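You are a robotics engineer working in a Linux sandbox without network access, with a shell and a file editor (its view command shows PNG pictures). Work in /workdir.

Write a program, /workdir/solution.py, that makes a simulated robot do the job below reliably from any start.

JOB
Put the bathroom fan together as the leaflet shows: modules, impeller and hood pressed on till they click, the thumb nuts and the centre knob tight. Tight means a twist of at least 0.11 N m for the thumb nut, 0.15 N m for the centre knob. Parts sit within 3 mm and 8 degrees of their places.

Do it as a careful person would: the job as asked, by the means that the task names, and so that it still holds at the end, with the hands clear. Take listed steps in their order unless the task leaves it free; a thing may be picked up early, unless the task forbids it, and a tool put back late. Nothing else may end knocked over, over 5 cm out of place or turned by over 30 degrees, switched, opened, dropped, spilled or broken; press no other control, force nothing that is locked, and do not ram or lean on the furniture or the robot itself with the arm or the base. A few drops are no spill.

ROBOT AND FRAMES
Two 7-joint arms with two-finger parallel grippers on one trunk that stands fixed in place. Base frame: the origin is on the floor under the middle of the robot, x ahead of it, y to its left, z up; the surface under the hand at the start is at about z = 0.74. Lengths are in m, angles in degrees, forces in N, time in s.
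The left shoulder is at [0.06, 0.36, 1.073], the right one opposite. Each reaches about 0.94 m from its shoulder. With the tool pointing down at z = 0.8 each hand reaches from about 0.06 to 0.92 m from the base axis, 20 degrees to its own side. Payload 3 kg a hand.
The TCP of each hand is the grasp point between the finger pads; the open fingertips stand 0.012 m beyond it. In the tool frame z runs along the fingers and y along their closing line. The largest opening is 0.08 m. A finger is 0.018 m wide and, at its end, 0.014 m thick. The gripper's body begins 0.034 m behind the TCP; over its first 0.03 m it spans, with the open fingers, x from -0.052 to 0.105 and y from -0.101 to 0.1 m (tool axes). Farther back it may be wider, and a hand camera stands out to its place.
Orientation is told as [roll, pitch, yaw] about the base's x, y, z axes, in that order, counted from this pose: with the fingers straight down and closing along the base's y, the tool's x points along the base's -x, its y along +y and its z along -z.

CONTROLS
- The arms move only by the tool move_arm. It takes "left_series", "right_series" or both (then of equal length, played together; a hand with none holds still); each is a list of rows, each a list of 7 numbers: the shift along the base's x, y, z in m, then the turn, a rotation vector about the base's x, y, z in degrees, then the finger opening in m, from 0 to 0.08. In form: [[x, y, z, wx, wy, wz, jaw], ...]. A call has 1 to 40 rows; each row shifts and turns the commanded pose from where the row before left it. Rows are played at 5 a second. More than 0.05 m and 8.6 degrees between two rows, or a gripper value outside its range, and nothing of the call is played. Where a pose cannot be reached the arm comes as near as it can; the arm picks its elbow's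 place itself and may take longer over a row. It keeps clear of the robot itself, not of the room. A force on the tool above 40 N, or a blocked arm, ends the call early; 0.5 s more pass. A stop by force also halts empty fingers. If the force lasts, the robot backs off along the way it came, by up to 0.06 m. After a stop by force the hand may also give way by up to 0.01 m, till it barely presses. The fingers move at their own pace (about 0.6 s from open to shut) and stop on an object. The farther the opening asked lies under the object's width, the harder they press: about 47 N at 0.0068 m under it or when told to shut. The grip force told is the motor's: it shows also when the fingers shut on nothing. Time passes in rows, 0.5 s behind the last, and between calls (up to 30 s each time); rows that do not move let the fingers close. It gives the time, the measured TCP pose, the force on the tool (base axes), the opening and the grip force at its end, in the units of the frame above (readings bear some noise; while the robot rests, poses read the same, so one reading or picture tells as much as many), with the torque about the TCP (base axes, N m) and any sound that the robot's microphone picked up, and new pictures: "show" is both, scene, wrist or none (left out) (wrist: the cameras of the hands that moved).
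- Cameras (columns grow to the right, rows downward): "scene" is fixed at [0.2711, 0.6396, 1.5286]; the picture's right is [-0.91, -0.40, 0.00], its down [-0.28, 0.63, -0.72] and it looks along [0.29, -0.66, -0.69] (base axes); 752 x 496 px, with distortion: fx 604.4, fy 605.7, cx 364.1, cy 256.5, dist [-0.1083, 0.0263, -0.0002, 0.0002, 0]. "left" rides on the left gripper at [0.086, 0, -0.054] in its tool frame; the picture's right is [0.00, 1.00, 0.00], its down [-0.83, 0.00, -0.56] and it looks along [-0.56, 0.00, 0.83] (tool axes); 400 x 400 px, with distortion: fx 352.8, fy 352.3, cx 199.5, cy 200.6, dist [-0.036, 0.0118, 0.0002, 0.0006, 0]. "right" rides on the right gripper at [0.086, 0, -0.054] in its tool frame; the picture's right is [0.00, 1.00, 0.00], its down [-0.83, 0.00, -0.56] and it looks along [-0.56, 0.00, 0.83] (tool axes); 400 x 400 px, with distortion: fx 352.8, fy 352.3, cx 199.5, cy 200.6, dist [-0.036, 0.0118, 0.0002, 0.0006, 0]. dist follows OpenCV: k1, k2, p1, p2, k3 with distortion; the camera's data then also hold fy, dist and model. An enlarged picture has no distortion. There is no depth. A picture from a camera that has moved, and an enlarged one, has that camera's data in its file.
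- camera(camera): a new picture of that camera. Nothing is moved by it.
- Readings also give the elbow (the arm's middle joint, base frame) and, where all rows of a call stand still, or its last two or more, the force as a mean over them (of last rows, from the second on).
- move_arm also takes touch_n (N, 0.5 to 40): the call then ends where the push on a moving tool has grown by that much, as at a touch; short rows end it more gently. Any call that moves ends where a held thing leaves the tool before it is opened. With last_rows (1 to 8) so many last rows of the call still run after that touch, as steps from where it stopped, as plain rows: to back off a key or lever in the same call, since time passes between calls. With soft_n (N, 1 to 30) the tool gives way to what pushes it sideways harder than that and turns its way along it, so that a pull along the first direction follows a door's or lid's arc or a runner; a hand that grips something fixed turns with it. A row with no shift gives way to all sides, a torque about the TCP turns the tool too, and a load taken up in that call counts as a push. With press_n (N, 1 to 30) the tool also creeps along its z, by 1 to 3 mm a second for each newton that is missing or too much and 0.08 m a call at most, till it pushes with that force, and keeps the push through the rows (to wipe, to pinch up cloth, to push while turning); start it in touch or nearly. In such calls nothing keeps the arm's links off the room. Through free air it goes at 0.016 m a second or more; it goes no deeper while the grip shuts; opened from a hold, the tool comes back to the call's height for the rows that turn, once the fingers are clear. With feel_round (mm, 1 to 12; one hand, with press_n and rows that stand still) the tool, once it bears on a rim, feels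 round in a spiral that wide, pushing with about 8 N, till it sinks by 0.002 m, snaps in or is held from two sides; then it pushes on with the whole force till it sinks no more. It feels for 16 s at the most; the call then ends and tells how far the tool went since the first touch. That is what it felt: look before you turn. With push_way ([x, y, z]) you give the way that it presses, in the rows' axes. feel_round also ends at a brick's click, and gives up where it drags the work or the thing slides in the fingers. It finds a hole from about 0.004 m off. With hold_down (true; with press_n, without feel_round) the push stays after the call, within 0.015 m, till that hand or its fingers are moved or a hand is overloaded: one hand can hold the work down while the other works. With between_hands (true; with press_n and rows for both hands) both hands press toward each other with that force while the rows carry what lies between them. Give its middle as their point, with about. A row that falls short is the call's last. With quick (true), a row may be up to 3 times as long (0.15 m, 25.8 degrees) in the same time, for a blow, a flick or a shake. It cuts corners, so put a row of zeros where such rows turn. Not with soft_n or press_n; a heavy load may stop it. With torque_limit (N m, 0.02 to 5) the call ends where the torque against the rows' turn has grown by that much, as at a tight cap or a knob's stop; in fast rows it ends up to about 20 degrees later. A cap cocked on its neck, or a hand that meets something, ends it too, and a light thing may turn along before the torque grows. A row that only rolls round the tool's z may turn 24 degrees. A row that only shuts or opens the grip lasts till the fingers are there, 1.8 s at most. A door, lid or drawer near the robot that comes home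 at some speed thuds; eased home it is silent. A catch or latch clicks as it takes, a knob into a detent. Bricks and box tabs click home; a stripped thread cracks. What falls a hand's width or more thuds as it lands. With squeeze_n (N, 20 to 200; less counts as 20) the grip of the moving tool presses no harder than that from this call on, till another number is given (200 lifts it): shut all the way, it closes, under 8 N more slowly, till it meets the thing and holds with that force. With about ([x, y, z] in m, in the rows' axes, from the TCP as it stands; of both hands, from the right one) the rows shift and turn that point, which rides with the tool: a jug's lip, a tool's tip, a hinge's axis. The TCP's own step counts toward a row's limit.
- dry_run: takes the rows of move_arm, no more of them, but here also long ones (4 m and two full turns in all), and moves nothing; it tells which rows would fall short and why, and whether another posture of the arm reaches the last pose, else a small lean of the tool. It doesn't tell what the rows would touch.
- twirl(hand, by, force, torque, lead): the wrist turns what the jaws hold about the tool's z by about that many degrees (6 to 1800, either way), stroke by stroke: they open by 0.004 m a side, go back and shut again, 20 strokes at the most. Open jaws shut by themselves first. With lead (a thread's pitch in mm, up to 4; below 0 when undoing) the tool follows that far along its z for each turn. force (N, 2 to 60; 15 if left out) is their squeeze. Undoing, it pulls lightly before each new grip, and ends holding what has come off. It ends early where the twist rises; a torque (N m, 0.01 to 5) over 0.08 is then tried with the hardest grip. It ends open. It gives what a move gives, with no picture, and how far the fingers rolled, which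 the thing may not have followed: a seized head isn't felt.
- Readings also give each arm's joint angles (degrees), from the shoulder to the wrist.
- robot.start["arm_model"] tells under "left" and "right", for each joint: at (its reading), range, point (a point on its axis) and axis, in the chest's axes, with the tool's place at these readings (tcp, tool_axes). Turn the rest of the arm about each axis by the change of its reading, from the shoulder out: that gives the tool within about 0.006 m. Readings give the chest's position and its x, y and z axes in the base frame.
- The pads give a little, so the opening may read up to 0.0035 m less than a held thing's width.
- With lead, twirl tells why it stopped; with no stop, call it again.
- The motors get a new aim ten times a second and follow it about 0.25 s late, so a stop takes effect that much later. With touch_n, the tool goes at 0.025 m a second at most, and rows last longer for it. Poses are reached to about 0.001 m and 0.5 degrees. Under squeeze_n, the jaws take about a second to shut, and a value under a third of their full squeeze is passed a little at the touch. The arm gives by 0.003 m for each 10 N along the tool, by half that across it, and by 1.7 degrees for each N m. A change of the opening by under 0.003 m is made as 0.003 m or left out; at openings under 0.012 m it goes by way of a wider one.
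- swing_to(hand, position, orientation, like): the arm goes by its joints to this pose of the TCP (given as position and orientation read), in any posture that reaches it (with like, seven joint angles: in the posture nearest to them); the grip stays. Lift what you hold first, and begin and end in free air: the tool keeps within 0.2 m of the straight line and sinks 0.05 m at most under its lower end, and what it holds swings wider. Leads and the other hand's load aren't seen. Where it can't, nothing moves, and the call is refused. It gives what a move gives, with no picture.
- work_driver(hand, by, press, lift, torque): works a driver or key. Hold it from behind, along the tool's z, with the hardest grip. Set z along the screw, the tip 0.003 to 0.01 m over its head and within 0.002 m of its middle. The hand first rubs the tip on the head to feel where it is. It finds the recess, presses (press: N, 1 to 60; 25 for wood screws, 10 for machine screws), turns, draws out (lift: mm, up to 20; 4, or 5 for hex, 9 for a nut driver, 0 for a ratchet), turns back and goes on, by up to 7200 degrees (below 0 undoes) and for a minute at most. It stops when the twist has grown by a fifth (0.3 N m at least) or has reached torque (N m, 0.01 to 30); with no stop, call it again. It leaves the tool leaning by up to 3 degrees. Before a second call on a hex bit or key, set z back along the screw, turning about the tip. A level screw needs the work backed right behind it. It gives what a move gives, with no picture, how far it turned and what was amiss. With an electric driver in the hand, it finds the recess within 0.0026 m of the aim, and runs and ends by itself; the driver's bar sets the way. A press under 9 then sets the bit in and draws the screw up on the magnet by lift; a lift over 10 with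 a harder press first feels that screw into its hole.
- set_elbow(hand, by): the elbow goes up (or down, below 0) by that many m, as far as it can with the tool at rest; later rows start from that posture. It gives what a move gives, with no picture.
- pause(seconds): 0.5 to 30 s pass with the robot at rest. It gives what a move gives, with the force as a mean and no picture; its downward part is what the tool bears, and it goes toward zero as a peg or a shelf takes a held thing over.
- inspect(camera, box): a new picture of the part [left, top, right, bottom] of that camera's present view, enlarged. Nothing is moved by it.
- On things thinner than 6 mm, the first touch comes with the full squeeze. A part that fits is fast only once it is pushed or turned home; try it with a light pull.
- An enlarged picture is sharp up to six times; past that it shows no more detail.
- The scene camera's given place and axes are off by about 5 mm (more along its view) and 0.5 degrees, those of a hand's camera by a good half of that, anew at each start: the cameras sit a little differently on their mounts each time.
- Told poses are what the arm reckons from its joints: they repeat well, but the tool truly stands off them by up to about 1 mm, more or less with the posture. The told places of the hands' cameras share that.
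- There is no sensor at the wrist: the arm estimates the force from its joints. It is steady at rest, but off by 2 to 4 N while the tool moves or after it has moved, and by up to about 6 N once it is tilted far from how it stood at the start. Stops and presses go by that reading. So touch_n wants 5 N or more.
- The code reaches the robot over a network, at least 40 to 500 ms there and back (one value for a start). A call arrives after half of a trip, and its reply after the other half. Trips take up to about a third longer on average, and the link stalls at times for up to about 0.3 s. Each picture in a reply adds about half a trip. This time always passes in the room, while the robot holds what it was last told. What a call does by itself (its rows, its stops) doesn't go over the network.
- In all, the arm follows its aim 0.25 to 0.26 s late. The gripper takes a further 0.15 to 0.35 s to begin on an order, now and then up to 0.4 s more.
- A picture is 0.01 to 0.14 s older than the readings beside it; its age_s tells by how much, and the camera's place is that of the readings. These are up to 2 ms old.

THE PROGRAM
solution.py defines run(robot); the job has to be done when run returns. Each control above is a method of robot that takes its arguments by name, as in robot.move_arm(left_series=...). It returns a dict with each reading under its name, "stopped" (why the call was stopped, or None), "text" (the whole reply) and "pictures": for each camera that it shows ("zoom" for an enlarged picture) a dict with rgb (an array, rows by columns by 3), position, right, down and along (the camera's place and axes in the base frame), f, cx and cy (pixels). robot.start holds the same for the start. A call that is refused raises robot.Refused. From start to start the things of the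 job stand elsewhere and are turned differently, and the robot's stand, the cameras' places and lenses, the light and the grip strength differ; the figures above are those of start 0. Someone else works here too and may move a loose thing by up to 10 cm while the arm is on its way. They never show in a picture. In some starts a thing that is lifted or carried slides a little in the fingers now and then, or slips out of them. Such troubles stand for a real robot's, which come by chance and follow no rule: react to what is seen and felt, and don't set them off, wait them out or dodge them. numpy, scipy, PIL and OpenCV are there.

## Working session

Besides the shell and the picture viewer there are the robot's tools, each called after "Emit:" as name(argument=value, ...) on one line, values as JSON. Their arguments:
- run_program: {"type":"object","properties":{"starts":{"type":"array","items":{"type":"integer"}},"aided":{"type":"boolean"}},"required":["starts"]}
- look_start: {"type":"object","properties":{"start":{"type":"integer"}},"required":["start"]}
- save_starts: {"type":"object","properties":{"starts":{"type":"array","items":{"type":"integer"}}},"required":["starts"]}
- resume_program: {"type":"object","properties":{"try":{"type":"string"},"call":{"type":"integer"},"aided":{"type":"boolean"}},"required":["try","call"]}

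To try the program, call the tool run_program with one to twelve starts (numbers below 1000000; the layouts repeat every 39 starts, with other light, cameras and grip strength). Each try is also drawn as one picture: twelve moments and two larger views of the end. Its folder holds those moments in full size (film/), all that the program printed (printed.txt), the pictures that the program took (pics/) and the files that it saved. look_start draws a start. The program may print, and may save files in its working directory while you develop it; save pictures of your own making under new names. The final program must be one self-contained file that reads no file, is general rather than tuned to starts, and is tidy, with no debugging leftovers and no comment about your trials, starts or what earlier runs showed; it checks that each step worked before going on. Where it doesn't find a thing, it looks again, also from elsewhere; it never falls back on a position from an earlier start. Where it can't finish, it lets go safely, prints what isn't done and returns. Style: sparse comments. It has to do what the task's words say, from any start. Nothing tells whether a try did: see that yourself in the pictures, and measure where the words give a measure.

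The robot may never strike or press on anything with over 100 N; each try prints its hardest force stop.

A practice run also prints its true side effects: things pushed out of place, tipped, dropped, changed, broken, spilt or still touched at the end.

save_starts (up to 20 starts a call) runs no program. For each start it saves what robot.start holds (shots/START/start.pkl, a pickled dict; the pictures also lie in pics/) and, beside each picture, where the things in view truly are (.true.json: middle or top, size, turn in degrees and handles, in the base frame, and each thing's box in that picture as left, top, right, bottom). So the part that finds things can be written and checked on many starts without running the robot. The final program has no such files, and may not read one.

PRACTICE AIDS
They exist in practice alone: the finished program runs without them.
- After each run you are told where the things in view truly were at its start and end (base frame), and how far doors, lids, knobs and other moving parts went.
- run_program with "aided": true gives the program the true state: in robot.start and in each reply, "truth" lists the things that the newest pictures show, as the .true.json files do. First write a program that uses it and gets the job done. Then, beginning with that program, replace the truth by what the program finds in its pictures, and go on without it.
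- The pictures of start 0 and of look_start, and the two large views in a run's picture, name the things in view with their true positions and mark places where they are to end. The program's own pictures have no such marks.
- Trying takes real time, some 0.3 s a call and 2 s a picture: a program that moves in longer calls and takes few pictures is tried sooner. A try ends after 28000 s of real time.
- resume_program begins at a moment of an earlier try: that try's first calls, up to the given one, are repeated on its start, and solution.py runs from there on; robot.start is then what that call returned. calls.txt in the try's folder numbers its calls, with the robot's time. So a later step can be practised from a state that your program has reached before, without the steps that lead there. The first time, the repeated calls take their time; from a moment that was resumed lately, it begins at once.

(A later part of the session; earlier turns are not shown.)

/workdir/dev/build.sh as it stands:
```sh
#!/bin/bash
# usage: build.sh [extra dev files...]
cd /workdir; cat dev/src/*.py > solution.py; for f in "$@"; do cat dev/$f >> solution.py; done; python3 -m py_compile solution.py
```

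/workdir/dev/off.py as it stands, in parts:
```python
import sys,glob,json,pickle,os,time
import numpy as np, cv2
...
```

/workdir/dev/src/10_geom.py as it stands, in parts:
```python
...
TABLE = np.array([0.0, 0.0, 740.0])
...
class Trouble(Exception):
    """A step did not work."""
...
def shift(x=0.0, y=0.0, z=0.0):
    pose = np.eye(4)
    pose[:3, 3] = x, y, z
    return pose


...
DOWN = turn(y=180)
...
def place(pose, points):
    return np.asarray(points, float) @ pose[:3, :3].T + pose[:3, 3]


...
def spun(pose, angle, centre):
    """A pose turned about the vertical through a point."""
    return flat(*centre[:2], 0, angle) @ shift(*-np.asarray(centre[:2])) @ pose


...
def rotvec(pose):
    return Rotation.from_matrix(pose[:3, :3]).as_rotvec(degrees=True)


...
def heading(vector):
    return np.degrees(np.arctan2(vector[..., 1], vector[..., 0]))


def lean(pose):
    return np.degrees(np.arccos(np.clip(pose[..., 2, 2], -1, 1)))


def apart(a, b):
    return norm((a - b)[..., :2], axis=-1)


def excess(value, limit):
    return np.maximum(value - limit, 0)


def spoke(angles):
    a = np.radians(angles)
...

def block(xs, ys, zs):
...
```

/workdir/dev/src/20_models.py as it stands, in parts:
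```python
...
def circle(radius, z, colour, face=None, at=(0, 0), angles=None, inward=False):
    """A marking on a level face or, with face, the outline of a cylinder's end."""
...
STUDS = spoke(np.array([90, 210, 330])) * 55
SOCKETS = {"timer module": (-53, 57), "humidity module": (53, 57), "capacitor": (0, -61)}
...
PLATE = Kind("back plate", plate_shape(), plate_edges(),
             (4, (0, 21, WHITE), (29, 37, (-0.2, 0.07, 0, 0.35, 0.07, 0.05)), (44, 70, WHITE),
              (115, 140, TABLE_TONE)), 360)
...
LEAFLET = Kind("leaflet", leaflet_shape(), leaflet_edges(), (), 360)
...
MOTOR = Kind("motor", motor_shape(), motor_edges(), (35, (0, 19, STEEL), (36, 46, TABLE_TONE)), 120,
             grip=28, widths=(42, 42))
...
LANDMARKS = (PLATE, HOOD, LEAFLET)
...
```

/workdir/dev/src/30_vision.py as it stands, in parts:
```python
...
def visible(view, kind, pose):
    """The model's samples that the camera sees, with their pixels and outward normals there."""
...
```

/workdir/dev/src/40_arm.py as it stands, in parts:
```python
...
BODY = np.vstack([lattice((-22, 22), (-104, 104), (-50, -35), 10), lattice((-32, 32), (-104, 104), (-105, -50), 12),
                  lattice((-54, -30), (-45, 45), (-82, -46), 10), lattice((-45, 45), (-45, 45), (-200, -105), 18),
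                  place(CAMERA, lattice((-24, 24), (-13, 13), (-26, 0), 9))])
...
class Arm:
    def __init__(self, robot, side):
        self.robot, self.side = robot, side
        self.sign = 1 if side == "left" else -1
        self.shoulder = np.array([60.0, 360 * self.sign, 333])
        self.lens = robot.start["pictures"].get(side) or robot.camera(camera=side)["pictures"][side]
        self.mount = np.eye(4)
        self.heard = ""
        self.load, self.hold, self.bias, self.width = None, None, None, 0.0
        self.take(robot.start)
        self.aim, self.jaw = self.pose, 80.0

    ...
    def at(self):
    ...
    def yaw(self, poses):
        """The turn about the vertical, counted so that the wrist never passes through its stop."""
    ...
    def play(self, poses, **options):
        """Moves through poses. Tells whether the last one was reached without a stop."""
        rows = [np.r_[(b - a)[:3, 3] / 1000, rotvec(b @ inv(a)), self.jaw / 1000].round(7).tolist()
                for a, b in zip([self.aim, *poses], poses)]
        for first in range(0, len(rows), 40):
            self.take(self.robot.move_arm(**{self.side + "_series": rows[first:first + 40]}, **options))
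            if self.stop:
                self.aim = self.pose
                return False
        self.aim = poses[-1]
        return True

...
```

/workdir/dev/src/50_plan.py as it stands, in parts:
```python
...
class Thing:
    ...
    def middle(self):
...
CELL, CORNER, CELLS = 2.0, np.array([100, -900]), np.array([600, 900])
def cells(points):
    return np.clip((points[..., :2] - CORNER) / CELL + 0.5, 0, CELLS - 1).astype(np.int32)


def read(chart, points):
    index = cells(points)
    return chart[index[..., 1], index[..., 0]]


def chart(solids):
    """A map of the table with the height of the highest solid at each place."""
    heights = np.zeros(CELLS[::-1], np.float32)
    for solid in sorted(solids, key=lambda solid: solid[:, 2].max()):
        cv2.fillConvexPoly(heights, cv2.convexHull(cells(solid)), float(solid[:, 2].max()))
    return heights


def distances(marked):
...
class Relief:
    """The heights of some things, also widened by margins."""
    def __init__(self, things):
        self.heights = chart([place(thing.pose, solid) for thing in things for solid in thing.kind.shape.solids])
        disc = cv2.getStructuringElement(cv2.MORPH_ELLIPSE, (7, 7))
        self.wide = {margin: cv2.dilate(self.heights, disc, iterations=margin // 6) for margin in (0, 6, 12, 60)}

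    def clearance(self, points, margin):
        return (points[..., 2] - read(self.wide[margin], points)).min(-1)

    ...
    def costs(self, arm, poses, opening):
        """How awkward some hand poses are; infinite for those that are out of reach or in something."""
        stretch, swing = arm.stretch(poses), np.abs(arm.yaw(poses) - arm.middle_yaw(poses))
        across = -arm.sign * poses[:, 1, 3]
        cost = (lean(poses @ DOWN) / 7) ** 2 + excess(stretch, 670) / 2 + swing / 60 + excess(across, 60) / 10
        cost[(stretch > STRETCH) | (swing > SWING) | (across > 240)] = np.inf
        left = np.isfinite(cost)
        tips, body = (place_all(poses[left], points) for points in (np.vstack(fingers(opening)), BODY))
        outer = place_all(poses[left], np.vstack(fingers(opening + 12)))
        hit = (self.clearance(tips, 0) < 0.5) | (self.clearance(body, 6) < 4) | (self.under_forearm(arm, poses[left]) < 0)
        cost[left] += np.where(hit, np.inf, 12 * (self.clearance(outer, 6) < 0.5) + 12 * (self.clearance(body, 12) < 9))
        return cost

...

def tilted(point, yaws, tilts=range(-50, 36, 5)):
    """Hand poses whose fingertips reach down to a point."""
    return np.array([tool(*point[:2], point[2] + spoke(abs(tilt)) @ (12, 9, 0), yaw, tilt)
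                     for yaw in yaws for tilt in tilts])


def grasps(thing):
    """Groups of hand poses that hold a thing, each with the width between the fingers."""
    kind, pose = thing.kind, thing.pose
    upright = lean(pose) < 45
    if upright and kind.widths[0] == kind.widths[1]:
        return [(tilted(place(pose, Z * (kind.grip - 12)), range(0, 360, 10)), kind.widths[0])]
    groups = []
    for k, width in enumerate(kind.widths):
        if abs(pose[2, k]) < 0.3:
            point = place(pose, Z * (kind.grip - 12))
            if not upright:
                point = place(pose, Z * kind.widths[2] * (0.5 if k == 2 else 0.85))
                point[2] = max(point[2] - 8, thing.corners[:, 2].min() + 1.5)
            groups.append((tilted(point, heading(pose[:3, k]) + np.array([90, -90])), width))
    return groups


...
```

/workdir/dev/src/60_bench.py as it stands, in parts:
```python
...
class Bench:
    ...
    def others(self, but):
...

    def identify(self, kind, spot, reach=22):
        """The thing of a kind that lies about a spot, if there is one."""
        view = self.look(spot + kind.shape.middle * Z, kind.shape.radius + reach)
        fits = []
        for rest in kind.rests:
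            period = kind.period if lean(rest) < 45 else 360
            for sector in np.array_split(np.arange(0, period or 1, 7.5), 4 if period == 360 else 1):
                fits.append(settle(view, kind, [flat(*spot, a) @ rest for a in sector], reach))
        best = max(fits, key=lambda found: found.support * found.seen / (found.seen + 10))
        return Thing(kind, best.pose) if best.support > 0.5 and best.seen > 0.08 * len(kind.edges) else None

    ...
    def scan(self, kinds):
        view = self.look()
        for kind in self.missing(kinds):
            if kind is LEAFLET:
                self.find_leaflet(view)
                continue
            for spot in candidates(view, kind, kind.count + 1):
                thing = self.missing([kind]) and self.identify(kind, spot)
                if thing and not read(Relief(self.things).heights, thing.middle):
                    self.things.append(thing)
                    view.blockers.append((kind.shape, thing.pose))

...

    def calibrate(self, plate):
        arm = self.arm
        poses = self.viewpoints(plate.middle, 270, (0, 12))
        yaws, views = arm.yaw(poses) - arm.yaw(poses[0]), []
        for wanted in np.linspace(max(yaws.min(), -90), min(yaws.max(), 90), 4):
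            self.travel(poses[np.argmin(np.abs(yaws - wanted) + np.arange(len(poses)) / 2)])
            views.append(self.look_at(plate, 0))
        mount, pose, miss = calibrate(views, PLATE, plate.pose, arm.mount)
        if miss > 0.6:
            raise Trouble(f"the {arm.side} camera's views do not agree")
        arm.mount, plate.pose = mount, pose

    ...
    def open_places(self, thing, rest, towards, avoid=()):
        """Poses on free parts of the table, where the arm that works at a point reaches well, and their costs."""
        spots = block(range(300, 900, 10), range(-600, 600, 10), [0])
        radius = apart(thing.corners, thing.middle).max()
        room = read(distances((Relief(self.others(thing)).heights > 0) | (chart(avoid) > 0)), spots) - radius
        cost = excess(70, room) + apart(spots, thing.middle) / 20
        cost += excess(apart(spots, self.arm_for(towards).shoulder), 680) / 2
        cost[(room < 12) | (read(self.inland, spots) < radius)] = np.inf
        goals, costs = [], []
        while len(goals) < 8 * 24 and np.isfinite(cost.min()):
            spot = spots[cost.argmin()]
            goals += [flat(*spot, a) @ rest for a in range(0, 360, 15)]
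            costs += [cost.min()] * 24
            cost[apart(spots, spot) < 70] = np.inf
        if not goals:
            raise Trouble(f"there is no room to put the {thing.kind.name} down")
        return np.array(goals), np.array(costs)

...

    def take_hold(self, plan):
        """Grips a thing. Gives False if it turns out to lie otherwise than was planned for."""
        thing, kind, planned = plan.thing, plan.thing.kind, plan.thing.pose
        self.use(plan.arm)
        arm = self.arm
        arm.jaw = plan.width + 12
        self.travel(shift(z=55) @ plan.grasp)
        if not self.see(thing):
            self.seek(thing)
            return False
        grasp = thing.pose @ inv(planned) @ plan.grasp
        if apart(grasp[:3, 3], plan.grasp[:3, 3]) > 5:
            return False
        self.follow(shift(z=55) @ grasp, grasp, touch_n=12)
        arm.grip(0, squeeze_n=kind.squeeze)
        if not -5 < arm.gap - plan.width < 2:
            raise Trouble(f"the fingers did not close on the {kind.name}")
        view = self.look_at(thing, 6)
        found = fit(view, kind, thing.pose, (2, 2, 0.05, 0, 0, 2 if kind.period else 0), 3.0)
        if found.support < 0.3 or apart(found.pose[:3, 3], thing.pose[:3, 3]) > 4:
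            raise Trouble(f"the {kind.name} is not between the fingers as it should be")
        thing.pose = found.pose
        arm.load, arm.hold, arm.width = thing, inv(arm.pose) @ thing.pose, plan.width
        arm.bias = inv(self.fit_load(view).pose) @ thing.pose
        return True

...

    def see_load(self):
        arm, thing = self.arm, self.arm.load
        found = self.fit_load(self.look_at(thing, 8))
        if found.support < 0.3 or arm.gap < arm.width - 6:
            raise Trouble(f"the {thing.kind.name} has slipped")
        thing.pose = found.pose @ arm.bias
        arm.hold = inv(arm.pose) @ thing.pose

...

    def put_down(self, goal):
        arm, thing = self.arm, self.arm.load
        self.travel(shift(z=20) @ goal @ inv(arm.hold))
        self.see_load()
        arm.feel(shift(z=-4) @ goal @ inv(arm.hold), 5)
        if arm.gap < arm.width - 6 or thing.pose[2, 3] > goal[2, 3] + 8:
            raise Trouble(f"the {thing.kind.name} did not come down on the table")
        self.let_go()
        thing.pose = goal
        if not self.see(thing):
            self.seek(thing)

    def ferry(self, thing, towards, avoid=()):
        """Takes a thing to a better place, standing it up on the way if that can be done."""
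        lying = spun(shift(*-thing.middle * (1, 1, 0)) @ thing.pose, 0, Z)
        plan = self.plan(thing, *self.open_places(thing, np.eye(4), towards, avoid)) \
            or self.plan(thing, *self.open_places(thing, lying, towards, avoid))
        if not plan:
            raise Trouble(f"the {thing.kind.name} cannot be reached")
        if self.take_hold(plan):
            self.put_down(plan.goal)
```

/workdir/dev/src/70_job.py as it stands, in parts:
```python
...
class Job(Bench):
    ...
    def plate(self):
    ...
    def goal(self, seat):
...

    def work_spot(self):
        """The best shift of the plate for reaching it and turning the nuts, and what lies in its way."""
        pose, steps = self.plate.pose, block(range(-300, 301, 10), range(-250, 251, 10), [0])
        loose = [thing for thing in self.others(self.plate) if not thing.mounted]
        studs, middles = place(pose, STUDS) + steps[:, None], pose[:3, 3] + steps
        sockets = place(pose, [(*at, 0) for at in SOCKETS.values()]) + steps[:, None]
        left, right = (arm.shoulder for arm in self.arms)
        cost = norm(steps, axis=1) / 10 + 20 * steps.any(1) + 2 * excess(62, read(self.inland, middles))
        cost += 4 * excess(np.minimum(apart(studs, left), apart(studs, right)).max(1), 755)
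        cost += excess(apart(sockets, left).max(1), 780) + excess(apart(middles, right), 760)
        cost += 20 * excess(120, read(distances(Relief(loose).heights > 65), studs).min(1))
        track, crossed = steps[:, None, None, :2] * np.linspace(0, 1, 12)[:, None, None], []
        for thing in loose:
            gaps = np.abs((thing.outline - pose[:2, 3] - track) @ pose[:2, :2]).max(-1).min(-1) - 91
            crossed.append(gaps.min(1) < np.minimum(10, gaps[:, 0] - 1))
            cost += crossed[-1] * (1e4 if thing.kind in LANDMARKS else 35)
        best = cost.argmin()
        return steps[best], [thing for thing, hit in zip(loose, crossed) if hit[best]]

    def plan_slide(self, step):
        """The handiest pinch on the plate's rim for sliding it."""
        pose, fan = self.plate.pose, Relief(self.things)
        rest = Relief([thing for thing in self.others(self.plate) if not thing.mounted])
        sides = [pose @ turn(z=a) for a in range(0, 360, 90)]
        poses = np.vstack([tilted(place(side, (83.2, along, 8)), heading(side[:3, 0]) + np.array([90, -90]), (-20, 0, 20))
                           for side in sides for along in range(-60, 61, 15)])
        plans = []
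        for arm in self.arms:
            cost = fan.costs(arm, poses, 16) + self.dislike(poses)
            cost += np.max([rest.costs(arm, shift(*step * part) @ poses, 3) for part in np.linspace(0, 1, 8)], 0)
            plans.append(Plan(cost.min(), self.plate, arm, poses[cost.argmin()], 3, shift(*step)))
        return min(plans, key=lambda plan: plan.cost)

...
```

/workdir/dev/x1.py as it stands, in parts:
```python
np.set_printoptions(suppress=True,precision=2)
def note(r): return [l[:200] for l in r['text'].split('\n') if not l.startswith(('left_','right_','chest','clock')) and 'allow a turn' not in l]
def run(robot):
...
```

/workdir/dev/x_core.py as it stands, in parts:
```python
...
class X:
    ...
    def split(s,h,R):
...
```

```bash
cd /workdir; python3 - <<'E'
p='dev/src/50_plan.py'; s=open(p).read()
s=s.replace('''    return np.clip((points[..., :2] - CORNER) / CELL + 0.5, 0, CELLS - 1).astype(np.int32)


def read(chart, points):
    index = cells(points)
    return chart[index[..., 1], index[..., 0]]
''','''    return np.stack([(points[..., k] - CORNER[k]) / CELL for k in (0, 1)], -1).astype(np.float32)


def read(values, points):
    """What a map of the table holds at some points."""
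    rows = cells(points).reshape(len(points), -1, 2)
    return cv2.remap(values, rows, None, cv2.INTER_NEAREST).reshape(points.shape[:-1])
''')
s=s.replace("cv2.convexHull(cells(solid))","cv2.convexHull(cells(solid).round().astype(np.int32))")
s=s.replace('''        left = np.isfinite(cost)
''','''        left = np.isfinite(cost)
        if not left.any():
            return cost
''')
s=s.replace('''        self.heights = chart([place(thing.pose, solid) for thing in things for solid in thing.kind.shape.solids])
        disc = cv2.getStructuringElement(cv2.MORPH_ELLIPSE, (7, 7))
        self.wide = {margin: cv2.dilate(self.heights, disc, iterations=margin // 6) for margin in (0, 6, 12, 60)}
''','''        disc = cv2.getStructuringElement(cv2.MORPH_ELLIPSE, (7, 7))
        self.wide = {0: chart(solids(things))}
        for narrow, margin in ((0, 6), (6, 12), (12, 60)):
            self.wide[margin] = cv2.dilate(self.wide[narrow], disc, iterations=(margin - narrow) // 6)
''')
s=s.replace('''def chart(solids):''','''def solids(things):
    return [place(thing.pose, solid) for thing in things for solid in thing.kind.shape.solids]


def chart(bodies):''').replace("for solid in sorted(solids, key","for solid in sorted(bodies, key")
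open(p,'w').write(s)
p='dev/src/60_bench.py'; s=open(p).read()
s=s.replace("not read(Relief(self.things).heights, thing.middle)","not read(chart(solids(self.things)), thing.middle[None])[0]")
s=s.replace("distances((Relief(self.others(thing)).heights > 0) | (chart(avoid) > 0))","distances(chart([*solids(self.others(thing)), *avoid]) > 0)")
s=s.replace("lying = spun(shift(*-thing.middle * (1, 1, 0)) @ thing.pose, 0, Z)","lying = shift(*-thing.middle[:2]) @ thing.pose")
open(p,'w').write(s)
p='dev/src/70_job.py'; s=open(p).read()
a=s.index("    def work_spot"); b=s.index("    def plan_slide")
s=s[:a]+'''    def work_spot(self):
        """The best shift of the plate for reaching it and turning the nuts, and what lies in its way."""
        pose, steps = self.plate.pose, block(range(-300, 301, 10), range(-250, 251, 10), [0])
        loose = [thing for thing in self.others(self.plate) if not thing.mounted]
        studs, middles = place(pose, STUDS) + steps[:, None], pose[:3, 3] + steps
        sockets = place(pose, [(*at, 0) for at in SOCKETS.values()]) + steps[:, None]
        left, right = (arm.shoulder for arm in self.arms)
        lack = np.max([np.minimum(apart(studs, left), apart(studs, right)).max(1) - 770,
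                       apart(sockets, left).max(1) - 810, apart(middles, right) - 780,
                       114 - read(distances(chart(solids(loose)) > 65), studs).min(1)], 0)
        if lack[len(steps) // 2] <= 0:
            return 0 * X, []
        cost = norm(steps, axis=1) / 10 + 2 * excess(lack, -15) + 100 * excess(lack, -4)
        cost += 2 * excess(62, read(self.inland, middles))
        track, crossed = steps[:, None, None] * np.linspace(0, 1, 12)[:, None, None] @ pose[:3, :3], []
        for thing in loose:
            x, y = ((thing.outline - pose[:2, 3]) @ pose[:2, :2]).T
            gaps = np.maximum(np.abs(x - track[..., 0]), np.abs(y - track[..., 1])).min(-1) - 91
            crossed.append(gaps.min(1) < np.minimum(10, gaps[:, 0] - 1))
            cost += crossed[-1] * (1e6 if thing.kind in LANDMARKS else 35)
        best = cost.argmin()
        return steps[best], [thing for thing, hit in zip(loose, crossed) if hit[best]]

'''+s[b:]
open(p,'w').write(s)
E
sed -i 's/^import sys,glob/import sys,glob/' dev/off.py; time OMP_NUM_THREADS=1 timeout 560 python3 tmp/plan.py
```

```text
0 5s SLIDE[-30  20]1 [humR30/122] [timL30/117]
1 3s nutL20/38 [humL30/130] [timL30/137]
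2 13s [busR0/24] [nutR0/32] SLIDE[-70  40]0 [nutL35/111] [humL0/38] [humL0/28] [humL0/28] [humL0/28] [humL0/28] [humL0/28] [humL0/28] [humL0/28] FAIL humidity module Trouble('cannot get hold of the humidity module') [timL30/183]
3 3s SLIDE[-20  20]0 [humL30/106] [timL30/108]
4 3s SLIDE[-40   0]0 [nutL30/77] [humL50/110] [timL30/122] knoR25/41
5 3s SLIDE[ 0 20]0 [humL50/127] [timL30/107]
6 2s [humL50/152] [timL30/108]
7 10s [busL0/14] [nutL0/47] SLIDE[-110   40]15 [humL15/22] [humL30/108] [timL0/52] [timR30/148] impL15/32
8 4s [busL30/86] nutL15/28 [humL30/136] [timL30/113]
9 3s SLIDE[30 50]0 [humL30/122] [timL30/119]
10 6s [motR15/107] SLIDE[-40  50]2 [nutL40/102] [humL0/3] [humL0/2] [humL0/2] [humL0/2] [humL0/2] [humL0/2] [humL0/2] [humL0/2] FAIL humidity module Trouble('cannot get hold of the humidity module') [timL30/133]
11 4s SLIDE[-30  30]1 [motL45/232] motL25/67 [humL0/30] [humL30/130] [timL50/141] impL15/25 matR25/44
12 3s SLIDE[-30  40]0 [humL30/118] [timL30/107]
13 5s SLIDE[-60  10]0 [humL15/32] [humL30/106] [timL0/12] [timL30/106]
14 3s SLIDE[-40  30]1 [humL30/108] [timL30/115]
15 4s SLIDE[-20  50]0 [humR0/13] [humR30/126] [timL0/17] [timL30/118]
16 3s SLIDE[-20  50]0 [humL0/30] [humL50/131] [timL30/142]
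17 4s SLIDE[-50  30]2 [humL30/111] [timL30/110]
18 3s [humL50/124] [timL30/104]
19 4s [busR0/8] SLIDE[-60  30]0 [humL50/111] [timL30/105]
20 5s SLIDE[-20  10]0 [humL0/3] [humL0/0] [humL0/0] [humL0/0] [humL0/0] [humL0/0] [humL0/0] [humL0/0] FAIL humidity module Trouble('cannot get hold of the humidity module') [timL5/17] [timL0/0] [timL0/0] [timL0/0] [timL0/0] [timL0/0] [timL0/0] [timL0/0] FAIL timer module Trouble('cannot get hold of the timer module')
21 3s [humL30/120] [timL30/104]
22 10s [busL0/12] [busL0/20] SLIDE[-60  60]0 [humL0/8] [humL0/0] [humL0/0] [humL0/0] [humL0/0] [humL0/0] [humL0/0] [humL0/0] FAIL humidity module Trouble('cannot get hold of the humidity module') [timL30/106]
23 5s SLIDE[-10  30]0 [humL0/26] [humL0/19] [humL0/19] [humL0/19] [humL0/19] [humL0/19] [humL0/19] [humL0/19] FAIL humidity module Trouble('cannot get hold of the humidity module') [timL30/114]
24 4s SLIDE[-30  30]1 motR15/46 [humL30/106] [timR0/8] [timL30/110]
25 3s SLIDE[-20  40]0 [humL30/107] [timL30/106]
26 4s SLIDE[-20  20]0 [humL0/34] [humL30/126] [timL30/138]
27 4s [motL0/92] SLIDE[10 50]2 [humL50/109] [timL50/123]
28 7s [busR0/11] SLIDE[-90  50]1 [humL30/112] [timL30/109] FAIL filter mat ValueError('min() iterable argument is empty')
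29 3s SLIDE[-20  10]0 [humL30/126] [timL30/130] impL20/34
30 3s SLIDE[-80  30]0 [humL30/190] [timL30/145]
31 3s SLIDE[ 0 50]1 [humL30/107] [timL30/131] [capL30/70] impL15/29
32 3s SLIDE[-40   0]0 [busR40/116] nutL15/30 [humL30/148] [timL30/111]
33 3s [humL30/123] [timL30/107]
34 3s [timL30/135] [humR30/167] SLIDE[-90  80]1 matR25/46
35 3s SLIDE[-80  20]0 [humL15/67] [humL30/136] [timL50/109]
36 3s SLIDE[-60  30]0 nutR20/44 [humL10/71] [humL30/148] [timL30/122]
37 3s SLIDE[-10  40]0 [humL30/108] [timL30/108]
38 8s [busR0/9] SLIDE[-60  50]1 [humL0/23] [humL0/16] [humL0/16] [humL0/16] [humL0/16] [humL0/16] [humL0/16] [humL0/16] FAIL humidity module Trouble('cannot get hold of the humidity module') [timL30/123]
real	1m29.533s
user	2m45.433s
sys	0m4.041s
```

```bash
cd /workdir; python3 - <<'E'
p='dev/src/50_plan.py'; s=open(p).read()
s=s.replace('''def tilted(point, yaws, tilts=range(-50, 36, 5)):''','''def tilted(point, yaws, tilts=(-52, -46, -40, -33, -26, *range(-20, 21, 5), 26, 33)):''')
s=s.replace("(0.5 if k == 2 else 0.85)","(0.5 if k == 2 else 0.87)").replace("max(point[2] - 8,","max(point[2] - 6.5,")
open(p,'w').write(s)
p='dev/src/60_bench.py'; s=open(p).read()
a=s.index("    def ferry")
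s=s[:a]+'''    def ferry(self, thing, towards, avoid=()):
        """Takes a thing to a better place: upright if it can, else turned so that it can be stood up next."""
        plan = self.plan(thing, *self.open_places(thing, np.eye(4), towards, avoid))
        if not plan and lean(thing.pose) > 45:
            goals, costs = self.open_places(thing, shift(*-thing.middle[:2]) @ thing.pose, towards, avoid)
            holds = [(inv(thing.pose) @ pose, width) for poses, width in grasps(thing) for pose in poses]
            relief = Relief(self.others(thing))
            after = [relief.costs(arm, goals @ hold, width + 30) for hold, width in holds for arm in self.arms
                     if place(hold, BODY)[:, 2].min() > 4]
            plan = self.plan(thing, goals, costs + np.min([np.full(len(goals), 500), *after], 0))
        if not plan:
            raise Trouble(f"the {thing.kind.name} cannot be reached")
        if self.take_hold(plan):
            self.put_down(plan.goal)
'''
open(p,'w').write(s)
E
cat > dev/dbg.py <<'E'


# ======================================== DEV ONLY
import functools, traceback, pickle, time
np.set_printoptions(suppress=True,precision=1,linewidth=200)
_LOG=open('log.txt','w'); _ST=dict(t=0,truth=[],n=0,depth=0,pic=0,full=None)
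def _log(*a): print(f"{_ST['t']:6.1f} #{_ST['n']}",' '*_ST['depth'],*a,file=_LOG,flush=True)
def _fmt(p): return f"{np.round(p[:3,3],1)} y{heading(p[:3,0]):.0f} l{lean(p):.0f}"
def _hand(a,p): return f"{a.side[0]}{np.round(p[:3,3],1)} y{a.yaw(p):.0f} t{lean(p@DOWN):.0f}"
def _true(kind,pose):
    c=[t for t in _ST['truth'] if t['name'].replace('fan ','')==kind.name]
    if not c or kind is LEAFLET: return ''
    m=place(pose,kind.shape.middle*Z); t=min(c,key=lambda t:norm(np.array(t['centre'])*1000-TABLE-m)); q=np.array(t['centre'])*1000-TABLE
    if kind is MOTOR: q=q-14*spoke(t['yaw']+90)
    if 'module' in kind.name: m=place(pose,(0,0,18))
    return f"err{np.round(m-q,1)} tilt{t['tilt']}"
class _Robot:
    def __init__(s,r): s.r=r; s.start=r.start; s.Refused=r.Refused
    def __getattr__(s,n):
        def f(**k):
            r=getattr(s.r,n)(**k); _ST['n']+=1; _ST['t']=r.get('clock',_ST['t'])
            if r.get('pictures'): _ST['pic']+=1
            if r.get('truth'): _ST['truth']=r['truth']
            x=[l[:130] for l in r['text'].split('\n') if n=='move_arm' and not l.startswith(('left_','right_','chest','clock')) and 'allow a turn' not in l]
            if x: _log('  >',x)
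            return r
        return f
_fit=fit
def fit(view,kind,pose,*a,**k):
    f=_fit(view,kind,pose,*a,**k); _ST['last']=(view,kind,f); _ST.setdefault('fits',[]).append((view,kind,f)); return f
def _draw(tag,view,kind,f):
    im=view.image.clip(0,255).astype(np.uint8)
    for u in visible(view,kind,f.pose)[1]: cv2.circle(im,tuple((u*16).astype(int)),12,(255,0,0),-1,cv2.LINE_AA,4)
    cv2.putText(im,f"{_ST['n']} {tag} {f.support:.2f}/{f.seen}",(3,14),0,.5,(255,255,0),1)
    cv2.imwrite(f"x_{_ST['n']:04d}_{tag}_{kind.name.split()[-1]}.jpg",im[...,::-1])
def _wrap(cls,name,pre=None,post=None,fits=False):
    g=getattr(cls,name)
    def f(s,*a,**k):
        if pre: _log(name,pre(s,*a,**k))
        _ST['depth']+=1
        if fits: _ST['fits']=[]
        try: r=g(s,*a,**k)
        except Trouble as e: _log('!!',name,e); raise
        finally:
            _ST['depth']-=1
            if fits and _ST['fits']:
                v,kd,ft=max(_ST['fits'],key=lambda q:q[2].support) if name=='identify' else _ST['fits'][-1]
                _log(name,kd.name,f"{ft.support:.2f}/{ft.seen}",_fmt(ft.pose),_true(kd,ft.pose)); _draw(name,v,kd,ft); _ST['fits']=[]
        if post: _log(name,post(s,r,*a,**k))
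        return r
    setattr(cls,name,f)
_wrap(Bench,'see',fits=True); _wrap(Bench,'identify',fits=True); _wrap(Bench,'find_leaflet',fits=True)
_wrap(Bench,'see_load',fits=True,post=lambda s,r:f"hold {s.arm.hold[:3,3]} lean {lean(s.arm.load.pose):.1f} gap {s.arm.gap:.1f} {_true(s.arm.load.kind,s.arm.load.pose)}")
_wrap(Bench,'take_hold',lambda s,p:f"{p.thing.kind.name} {_hand(p.arm,p.grasp)} cost {p.cost:.0f}",lambda s,r,p:f"{r} hold {s.arm.hold[:3,3]} bias {s.arm.bias[:3,3]} {lean(s.arm.bias):.1f} gap {s.arm.gap:.1f}" if r else r,True)
_wrap(Bench,'calibrate',post=lambda s,r,p:f"{s.arm.side} {s.arm.mount[:3,3]} {rotvec(s.arm.mount).round(2).tolist()} {_fmt(p.pose)} {_true(PLATE,p.pose)}")
_wrap(Bench,'put_down',lambda s,g:_hand(s.arm,g@inv(s.arm.hold))); _wrap(Bench,'seek',lambda s,t:t.kind.name); _wrap(Bench,'scan',lambda s,k:_hand(s.arm,s.arm.pose))
_wrap(Job,'install',lambda s,t:'======== '+t.kind.name); _wrap(Job,'slide',lambda s,t:t); _wrap(Job,'recover',lambda s:'RECOVER'); _wrap(Job,'check',fits=True)
_wrap(Job,'insert',lambda s,t,sp:_hand(s.arm,s.goal(t)@sp@inv(s.arm.hold)))
_wrap(Arm,'feel',post=lambda s,r,*a:f"{r} z {s.at[2]:.1f} part {s.load.pose[2,3] if s.load else 0:.1f} F{s.force} gap {s.gap:.1f}")
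_wrap(Job,'press',post=lambda s,r,f,rest:f"z {s.arm.at[2]:.1f} part {s.arm.load.pose[2,3] if s.arm.load else 0:.1f} F{s.arm.force-rest} gap {s.arm.gap:.1f} {s.arm.heard}")
_wrap(Job,'stroke',post=lambda s,r,*a:f"{r[0]:.0f} {r[1]} {s.arm.at}")
_roll=Arm.roll
def _r(s,angle,pace,**o):
    r=_roll(s,angle,pace,**o)
    if o: _log('roll',round(angle),pace,r,f"z {s.at[2]:.1f} F{s.force} T {s.twist} gap {s.gap:.1f}")
    return r
Arm.roll=_r
_run=run
def run(robot):
    try: _run(_Robot(robot))
    except BaseException: _log(traceback.format_exc()); raise
    finally: _log('pictures',_ST['pic'],'cpu',time.process_time())
E
dev/build.sh dbg.py; OMP_NUM_THREADS=1 timeout 560 python3 tmp/plan.py 2 10 20 22 23 38
```

```text
2 8s [busR0/24] [nutR0/32] SLIDE[-70  40]0 [nutL40/124] [humL0/74] [humL33/131] [timL33/147]
10 5s [motR15/107] SLIDE[-40  50]2 [nutL40/102] [humL0/41] [humL33/106] [timL0/50] [timL33/110]
20 3s SLIDE[-20  10]0 [humL0/38] [humL33/101] [timL0/53] [timL33/104]
22 8s [busL0/12] [busL0/20] SLIDE[-60  60]0 [humL0/45] [humL33/105] [timL33/106]
23 3s SLIDE[-10  30]0 [humL0/63] [humL33/122] [timL33/107]
38 7s [busR0/9] SLIDE[-60  50]1 [humL0/59] [humL33/132] [timL33/111]
```

Emit:
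run_program(starts=[5], aided=true)

```text
start 5: the program ran to its end; ended at 909 s after 752 calls; force stops 0; side effects: none; picture: runs/028_start5/film.png
truly, at the start (base frame, m): fan back plate middle [0.56, -0.05, 0.758], turned -90.0 degrees; rubber bush middle [0.381, -0.112, 0.745], turned -74.0 degrees; rubber bush middle [0.521, 0.088, 0.745], turned 162.0 degrees; rubber bush middle [0.426, 0.202, 0.745], turned -124.0 degrees; fan motor middle [0.571, 0.175, 0.769], turned 0.0 degrees; capacitor middle [0.378, 0.342, 0.757], turned -104.0 degrees; filter mat middle [0.587, -0.564, 0.748], turned 75.0 degrees; front disc middle [0.421, -0.252, 0.748], turned -172.0 degrees; thumb nut middle [0.365, -0.013, 0.746], turned 43.0 degrees; thumb nut middle [0.475, 0.216, 0.746], turned -112.0 degrees; thumb nut middle [0.634, 0.37, 0.746], turned -122.0 degrees; impeller middle [0.548, 0.361, 0.753], turned -91.0 degrees; timer module middle [0.437, 0.137, 0.751], turned 107.0 degrees; humidity module middle [0.646, 0.27, 0.751], turned 11.0 degrees; fan hood middle [0.623, -0.287, 0.801], turned -80.0 degrees; centre knob middle [0.476, -0.457, 0.749], turned 53.0 degrees
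truly, at the end (base frame, m): fan back plate middle [0.498, 0.076, 0.758], turned -56.0 degrees; rubber bush middle [0.543, 0.106, 0.755], turned -44.0 degrees; fan motor middle [0.485, 0.082, 0.777], turned 64.0 degrees; capacitor middle [0.378, 0.342, 0.757], turned -104.0 degrees; filter mat middle [0.587, -0.564, 0.748], turned 75.0 degrees; front disc middle [0.421, -0.252, 0.748], turned -172.0 degrees; thumb nut middle [0.448, 0.1, 0.77], turned -116.0 degrees; thumb nut middle [0.502, 0.021, 0.769], turned -119.0 degrees; thumb nut middle [0.543, 0.106, 0.769], turned -94.0 degrees; impeller middle [0.548, 0.361, 0.753], turned -91.0 degrees; timer module middle [0.407, 0.282, 0.751], turned 11.0 degrees; humidity module middle [0.574, 0.064, 0.763], turned -55.0 degrees; fan hood middle [0.623, -0.287, 0.801], turned -80.0 degrees; centre knob middle [0.476, -0.457, 0.749], turned 53.0 degrees
the humidity module does not sit as it should
the timer module cannot be reached
the timer module cannot be reached
the timer module cannot be reached
the timer module cannot be reached
the timer module cannot be reached
the timer module cannot be reached
giving up
not done: ['timer module', 'capacitor', 'impeller', 'hood', 'filter mat', 'front disc', 'centre knob']
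```

```bash
cd /workdir; cut -c1-170 runs/028_start5/log.txt | head -150
```

```text
   5.0 #2  scan l[520.  320.6 429.6] y0 t14
   5.0 #4   identify back plate 0.16/258 [804.8  86.4  -0. ] y-173 l0 err[244.8 136.4   0.5] tilt0
   5.0 #5   identify back plate 0.13/218 [1009.4  119.6    0. ] y-123 l0 err[449.4 169.6   0.5] tilt0
   5.0 #6   identify hood 0.05/173 [694.5 167.2   0. ] y30 l0 err[ 71.5 454.2   0. ] tilt0
   5.0 #7   identify hood 0.11/151 [532.9 123.6  -0. ] y53 l0 err[-90.1 410.6  -0. ] tilt0
   9.8 #8  scan l[660.2  59.4 429.3] y0 t14
   9.8 #10   identify back plate 0.19/333 [1004.7   68.2    0. ] y0 l0 err[444.7 118.2   0.5] tilt0
   9.8 #11   identify back plate 0.17/241 [1138.4  169.3   -0. ] y-106 l0 err[578.4 219.3   0.5] tilt0
   9.8 #12   identify hood 0.16/171 [991.6  14.2   0. ] y51 l0 err[368.6 301.2   0. ] tilt0
   9.8 #13   identify hood 0.13/206 [840.6  27.8  -0. ] y6 l0 err[217.6 314.8  -0. ] tilt0
  14.3 #14  scan l[429.3 149.8 430.2] y0 t14
  14.3 #16   identify back plate 0.85/344 [561.2 -48.8  -0. ] y-90 l0 err[1.2 1.2 0.5] tilt0
  14.3 #17   identify hood 0.15/205 [376.5  15.4  -0. ] y-0 l0 err[-246.5  302.4   -0. ] tilt0
  14.3 #18   identify hood 0.06/211 [353.4 227.1  -0. ] y59 l0 err[-269.6  514.1   -0. ] tilt0
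  19.0 #19  scan l[689.8 449.2 430. ] y-0 t14
  19.0 #21   identify hood 0.04/156 [1022.8  295.2    0. ] y14 l0 err[399.8 582.2   0. ] tilt0
  19.0 #22   identify hood 0.03/200 [1024.   430.8   -0. ] y0 l0 err[401.  717.8  -0. ] tilt0
  24.6 #24  scan r[ 520.4 -319.3  429.9] y0 t14
  24.6 #26   identify hood 1.00/210 [ 618.8 -284.9   -0. ] y11 l0 err[-4.2  2.1 -0. ] tilt0
  28.0 #27  scan r[660.4 -60.6 430.2] y0 t14
  28.0 #28   find_leaflet leaflet 0.66/65 [818.5 -19.9   0. ] y3 l0 
  40.2 #36  calibrate right [-1.2  0.1 -0.3] [-0.4, -0.18, -0.08] [559.  -50.8  -0. ] y-90 l0 err[-1.  -0.8  0.5] tilt0
  62.3 #45  calibrate left [-0.4 -1.3 -4.2] [0.06, -0.05, -0.02] [559.1 -50.9  -0. ] y-90 l0 err[-0.9 -0.9  0.5] tilt0
  66.2 #46  scan l[519.9 320.7 430.5] y0 t14
  66.2 #48   identify impeller 0.83/75 [547.5 360.2  -0. ] y0 l0 err[-0.5 -0.8 -0.4] tilt0
  66.2 #49   identify timer module 0.81/99 [419.6 130.7  11. ] y107 l90 err[-0.2 -1.   0. ] tilt90
  66.2 #50   identify humidity module 0.83/112 [642.8 287.   11. ] y11 l90 err[ 0.3 -0.7  0. ] tilt90
  66.2 #51   identify capacitor 1.00/116 [377.7 341.6   0. ] y0 l0 err[-0.3 -0.4  0. ] tilt0
  66.2 #52   identify thumb nut 0.94/83 [633.9 369.   -0. ] y0 l0 err[-0.1 -1.  -0. ] tilt0
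  66.2 #53   identify thumb nut 0.40/83 [474.9 214.3  -0. ] y0 l0 err[-0.1 -1.7 -0. ] tilt0
  66.2 #54   identify thumb nut 0.92/83 [633.9 369.   -0. ] y0 l0 err[-0.1 -1.  -0. ] tilt0
  66.2 #55   identify rubber bush 1.00/58 [520.7  87.3  -0. ] y0 l0 err[-0.3 -0.7 -0. ] tilt0
  66.2 #56   identify rubber bush 1.00/58 [426.1 201.9  -0. ] y0 l0 err[ 0.1 -0.1 -0. ] tilt0
  66.2 #57   identify rubber bush 0.21/58 [589.1 176.1  -0. ] y0 l0 err[68.1 88.1 -0. ] tilt0
  66.2 #58   identify rubber bush 0.42/33 [446.7 151.9   0. ] y0 l0 err[ 20.7 -50.1   0. ] tilt0
  66.2 #59   identify motor 0.83/169 [571.  159.7   0. ] y-1 l0 err[ 0.  -1.3 -0.2] tilt0
  66.2 #60   identify centre knob 0.00/60 [413.5 527.5   0. ] y0 l0 err[-62.5 984.5  -1.7] tilt0
  66.2 #61   identify centre knob 0.02/60 [528.7 568.5  -0. ] y0 l0 err[  52.7 1025.5   -1.7] tilt0
  73.1 #62  scan l[659.7  60.2 430. ] y0 t14
  73.1 #64   identify rubber bush 0.33/58 [ 705.8 -193.     0. ] y0 l0 err[324.8 -81.    0. ] tilt0
  73.1 #65   identify rubber bush 0.20/40 [595.6 163.    0. ] y0 l0 err[74.6 75.   0. ] tilt0
  73.1 #66   identify rubber bush 0.24/58 [ 706.1 -193.8    0. ] y0 l0 err[325.1 -81.8   0. ] tilt0
  73.1 #67   identify rubber bush 0.10/58 [ 716.3 -220.9   -0. ] y0 l0 err[ 335.3 -108.9   -0. ] tilt0
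  73.1 #68   identify centre knob 0.03/60 [734.  119.4   0. ] y0 l0 err[258.  576.4  -1.7] tilt0
  73.1 #69   identify centre knob 0.04/46 [641.6 297.7  -0. ] y0 l0 err[165.6 754.7  -1.7] tilt0
  76.8 #70  scan l[430.2 150.1 430. ] y0 t14
  76.8 #72   identify front disc 0.12/86 [343.6 362.2   0. ] y0 l0 err[-77.4 614.2   0. ] tilt0
  76.8 #73   identify front disc 0.11/81 [310.8 266.   -0. ] y0 l0 err[-110.2  518.    -0. ] tilt0
  76.8 #74   identify thumb nut 0.83/83 [474.7 215.4  -0. ] y0 l0 err[-0.3 -0.6 -0. ] tilt0
  76.8 #75   identify thumb nut 0.66/82 [364.4 -12.9  -0. ] y0 l0 err[-0.6  0.1 -0. ] tilt0
  76.8 #76   identify rubber bush 1.00/63 [ 380.8 -112.6   -0. ] y0 l0 err[-0.2 -0.6 -0. ] tilt0
  76.8 #77   identify centre knob 0.05/59 [398.4 328.2  -0. ] y0 l0 err[-77.6 785.2  -1.7] tilt0
  76.8 #78   identify centre knob 0.07/59 [327.9 295.5  -0. ] y0 l0 err[-148.1  752.5   -1.7] tilt0
  81.4 #79  scan l[690.  450.3 430.2] y0 t14
  81.4 #81   identify centre knob 0.10/49 [1051.4  664.1   -0. ] y0 l0 err[ 575.4 1121.1   -1.7] tilt0
  81.4 #82   identify centre knob 0.15/59 [1003.   664.6    0. ] y0 l0 err[ 527.  1121.6   -1.7] tilt0
  87.0 #84  scan r[ 519.3 -320.3  430.5] y-0 t14
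  87.0 #86   identify front disc 0.95/85 [ 420.3 -252.5   -0. ] y0 l0 err[-0.7 -0.5 -0. ] tilt0
  87.0 #87   identify filter mat 0.97/117 [ 587.8 -564.    -0. ] y0 l0 err[ 0.8 -0.  -0.5] tilt0
  87.0 #88   identify centre knob 0.92/59 [ 475.9 -456.8   -0. ] y0 l0 err[-0.1  0.2 -1.7] tilt0
  87.0 #88  install ======== rubber bush
  87.0 #88   slide [ 0. 20.  0.]
  94.5 #90    see back plate 0.93/139 [559.2 -50.2  -0. ] y-90 l0 err[-0.8 -0.2  0.5] tilt0
 103.2 #97    see back plate 0.95/134 [558.6 -30.9  -0. ] y-89 l0 err[-0.4 -0.9  0.5] tilt0
 103.2 #97   take_hold rubber bush r[ 380.8 -112.6   13.5] y60 t0 cost 13
 107.0 #99    see rubber bush 1.00/58 [ 380.8 -112.6   -0. ] y0 l0 err[-0.2 -0.6 -0. ] tilt0
 111.9 #102   take_hold rubber bush 0.68/31 [ 380.9 -113.     0.5] y-0 l1 err[-0.2 -1.1  0.5] tilt0
 111.9 #102   take_hold True hold [-0.9  0.1 13. ] bias [ 0.2  0.3 -0.5] 1.2 gap 13.7
 111.9 #102   insert r[613.1 -30.9  23. ] y46 t0
 115.0 #104    see back plate 0.99/212 [558.4 -31.    0. ] y-89 l0 err[-0.6 -1.   0.5] tilt0
 115.0 #105    see_load rubber bush 0.68/31 [614.  -30.3  66.9] y-15 l2 err[-0.1 -0.4 -0.1] tilt0
 115.0 #105    see_load hold [-1.6  0.1 13.8] lean 0.4 gap 13.7 err[ 0.3 -0.  -0.6] tilt0
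 119.0 #107       > ["stopped in row 2 (right hand): the force on the tool changed by as much as was asked; the commanded pose now lies on the row's lin"]
 119.0 #107    feel True z 22.8 part 9.0 F[ 0.8 -1.2  1.6] gap 15.3
 119.7 #108    press z 22.8 part 9.0 F[-1.3 -1.7  8.4] gap 15.3 
 122.6 #112    see back plate 1.00/212 [557.7 -31.9   0. ] y-90 l0 err[-0.3 -0.9  0.5] tilt0
 122.6 #113   check rubber bush 1.00/54 [612.4 -31.2  10.3] y-15 l0 err[-0.6 -0.2  0.3] tilt0
 122.6 #113  install ======== rubber bush
 122.6 #113   take_hold rubber bush r[520.7  87.3  13.5] y90 t0 cost 3
 126.0 #115    see rubber bush 1.00/58 [520.2  88.    0. ] y0 l0 err[-0.8 -0.   0. ] tilt0
 131.4 #118   take_hold rubber bush 0.45/29 [519.4  88.6   0.2] y0 l1 err[-0.6  0.5  0.2] tilt0
 131.4 #118   take_hold True hold [-1.2  0.7 13.7] bias [-0.   0.3 -0.2] 1.3 gap 12.8
 131.4 #118   insert r[530.6  14.3  23.7] y90 t0
 133.6 #120    see back plate 0.98/229 [557.8 -31.5  -0. ] y-90 l0 err[-0.2 -0.5  0.5] tilt0
 133.6 #121    see_load rubber bush 0.72/29 [529.9  15.4  67.1] y0 l2 err[-1.1  0.2 -0.9] tilt0
 133.6 #121    see_load hold [-1.7  0.9 14.3] lean 0.2 gap 12.8 err[-1.1  0.7 -1.2] tilt0
 136.6 #123       > ["stopped in row 2 (right hand): the force on the tool changed by as much as was asked; the commanded pose now lies on the row's lin"]
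 136.6 #123    feel True z 50.4 part 36.1 F[-0.7 -1.2  1.5] gap 12.8
 138.2 #125    see back plate 0.98/230 [557.9 -31.2  -0. ] y-90 l0 err[-1.1 -0.2  0.5] tilt0
 138.2 #126    see_load rubber bush 0.76/29 [529.7  15.7  67.5] y0 l2 err[-1.3  0.6 -0.5] tilt0
 138.2 #126    see_load hold [-1.7  1.1 14. ] lean 0.4 gap 12.8 err[-1.3  1.  -0.7] tilt0
 141.4 #128       > ["stopped in row 2 (right hand): the force on the tool changed by as much as was asked; the commanded pose now lies on the row's lin"]
 141.4 #128    feel True z 50.4 part 36.4 F[ 1.  -1.2  2.7] gap 12.8
 143.0 #130    see back plate 0.97/237 [558.1 -31.    0. ] y-90 l0 err[-0.9 -1.   0.5] tilt0
 143.0 #131    see_load rubber bush 0.71/31 [531.5  16.4  66.4] y-0 l2 err[-1.4  1.2 -0.6] tilt0
 143.0 #131    see_load hold [-2.2  1.3 14.3] lean 1.0 gap 12.8 err[-1.4  1.7 -0.8] tilt0
 145.9 #133       > ["stopped in row 2 (right hand): the force on the tool changed by as much as was asked; the commanded pose now lies on the row's lin"]
 145.9 #133    feel True z 50.2 part 35.8 F[ 0.2 -1.1  0.3] gap 12.8
 147.5 #135    see back plate 0.99/232 [558.5 -30.7   0. ] y-90 l0 err[-0.5 -0.7  0.5] tilt0
 147.5 #136    see_load rubber bush 0.80/30 [531.2  17.2  67.5] y0 l2 err[-1.8  0.  -0.5] tilt1
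 147.5 #136    see_load hold [-1.5  1.2 13.6] lean 0.4 gap 12.8 err[-1.9  0.5 -0.7] tilt1
 150.5 #138       > ["stopped in row 2 (right hand): the force on the tool changed by as much as was asked; the commanded pose now lies on the row's lin"]
 150.5 #138    feel True z 49.4 part 35.7 F[-0.4 -1.6  0.6] gap 12.8
 152.0 #140    see back plate 0.98/229 [558.8 -30.5   0. ] y-90 l0 err[-0.2 -0.5  0.5] tilt0
 152.0 #141    see_load rubber bush 0.77/30 [530.3  17.6  67.2] y1 l1 err[-1.7  0.5 -0.8] tilt2
 152.0 #141    see_load hold [-2.   1.2 13.9] lean 0.1 gap 12.8 err[-1.7  0.9 -1. ] tilt2
 156.1 #143       > ["stopped in row 2 (right hand): the force on the tool changed by as much as was asked; the commanded pose now lies on the row's lin"]
 156.1 #143    feel True z 23.3 part 9.4 F[ 0.8 -1.5  2.4] gap 14.4
 157.6 #145    press z 23.3 part 9.4 F[ 0.9 -1.8  9. ] gap 14.4 
 160.5 #149    see back plate 0.98/230 [558.8 -30.4   0. ] y-90 l0 err[-1.2 -0.4  0.5] tilt0
 160.5 #150   check rubber bush 0.96/55 [530.9  16.9   9.9] y0 l0 err[-1.1 -0.1 -0.1] tilt0
 160.5 #150  install ======== rubber bush
 160.5 #150   take_hold rubber bush l[426.1 201.9  13.5] y-110 t0 cost 6
 171.0 #153    see rubber bush 1.00/58 [425.9 201.7  -0. ] y0 l0 err[-0.1 -0.3 -0. ] tilt0
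 175.8 #156   take_hold rubber bush 0.58/31 [425.2 202.6   0.6] y-0 l2 err[-0.7  0.7  0.6] tilt0
 175.8 #156   take_hold True hold [ 0.3 -0.9 14.3] bias [-0.  -0.4 -0.6] 2.0 gap 13.1
 175.8 #156   insert l[532.3 -78.5  24.3] y-95 t0
 179.1 #158    see back plate 0.99/219 [558.5 -30.2  -0. ] y-90 l0 err[-1.5 -0.2  0.5] tilt0
 179.1 #159    see_load rubber bush 0.71/31 [530.8 -78.6  67.4] y15 l1 err[-1.2 -1.5 -0.6] tilt0
 179.1 #159    see_load hold [-0.8 -0.9 14.7] lean 0.6 gap 13.1 err[-1.1 -2.1 -1.2] tilt0
 182.1 #161       > ["stopped in row 2 (left hand): the force on the tool changed by as much as was asked; the commanded pose now lies on the row's line"]
 182.1 #161    feel True z 50.3 part 35.6 F[ 0.8 -0.3 -0.1] gap 13.0
 183.6 #163    see back plate 1.00/219 [558.8 -30.4   0. ] y-90 l0 err[-1.2 -0.4  0.5] tilt0
 183.6 #164    see_load rubber bush 0.55/31 [530.4 -77.9  67.6] y15 l2 err[-1.5 -1.7 -0.4] tilt6
 183.6 #164    see_load hold [-1.2 -0.8 14.2] lean 0.4 gap 13.0 err[-1.5 -2.3 -1. ] tilt6
 187.7 #166       > ["stopped in row 2 (left hand): the force on the tool changed by as much as was asked; the commanded pose now lies on the row's line"]
 187.7 #166    feel True z 23.9 part 9.7 F[ 0.   0.1 -0.1] gap 14.4
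 189.2 #168    press z 23.9 part 9.7 F[-0.2  0.1  8.2] gap 14.4 
 191.9 #172    see back plate 1.00/222 [559.2 -29.2  -0. ] y-90 l0 err[-0.8 -0.2  0.5] tilt0
 191.9 #173   check rubber bush 0.96/55 [532.1 -77.3   9.7] y15 l0 err[-0.9 -0.3 -0.3] tilt0
 191.9 #173  install ======== motor
 194.4 #175   see back plate 1.00/334 [559.  -29.3  -0. ] y-90 l0 err[-1.  -0.3  0.5] tilt0
 194.4 #175   take_hold motor l[571.  159.7  28. ] y-80 t0 cost 13
 197.1 #177    see motor 0.62/168 [570.5 160.2   0. ] y-1 l0 err[-0.5 -0.8 -0.2] tilt0
 201.5 #180   take_hold motor 0.76/94 [569.9 158.8   0.5] y-1 l2 err[-1.2 -1.2  0.2] tilt0
 201.5 #180   take_hold True hold [ 0.1 -0.5 27.9] bias [-0.   1.  -0.4] 2.1 gap 41.0
 201.5 #180   insert l[559.5 -28.9  37. ] y-49 t0
 204.2 #182    see_load motor 0.67/93 [559.6 -30.8  57.1] y29 l3 err[-0.2 -0.7 -0.1] tilt0
 204.2 #182    see_load hold [-0.1 -0.2 28. ] lean 0.5 gap 41.0 err[-0.  -0.7 -0.6] tilt0
 208.1 #184       > ["stopped in row 2 (left hand): the force on the tool changed by as much as was asked; the commanded pose now lies on the row's line"]
 208.1 #184    feel True z 35.6 part 7.6 F[-0.7  1.3 -1.7] gap 40.9
 209.6 #186    press z 35.6 part 7.6 F[0.8 0.1 8.9] gap 40.9 
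 212.6 #190    see back plate 0.97/260 [559.1 -29.    0. ] y-90 l0 err[-0.9 -1.   0.5] tilt0
 212.6 #191   check motor 0.77/154 [559.3 -28.7   9.1] y30 l0 err[-1.  -0.5  0.9] tilt0
 212.6 #191  install ======== thumb nut
 212.6 #191   take_hold thumb nut l[633.9 369.   14. ] y-40 t0 cost 1
 217.1 #193    see thumb nut 0.84/83 [633.4 369.4   0. ] y0 l0 err[-0.6 -0.6  0. ] tilt0
 221.7 #196   take_hold thumb nut 1.00/61 [633.2 369.3   0.3] y0 l2 err[-1.   0.4  0.3] tilt0
 221.7 #196   take_hold True hold [-0.2 -0.2 14.5] bias [-0.   0.  -0.2] 2.0 gap 18.7
 221.7 #196   insert l[614.1 -28.2  37.5] y-39 t0
```

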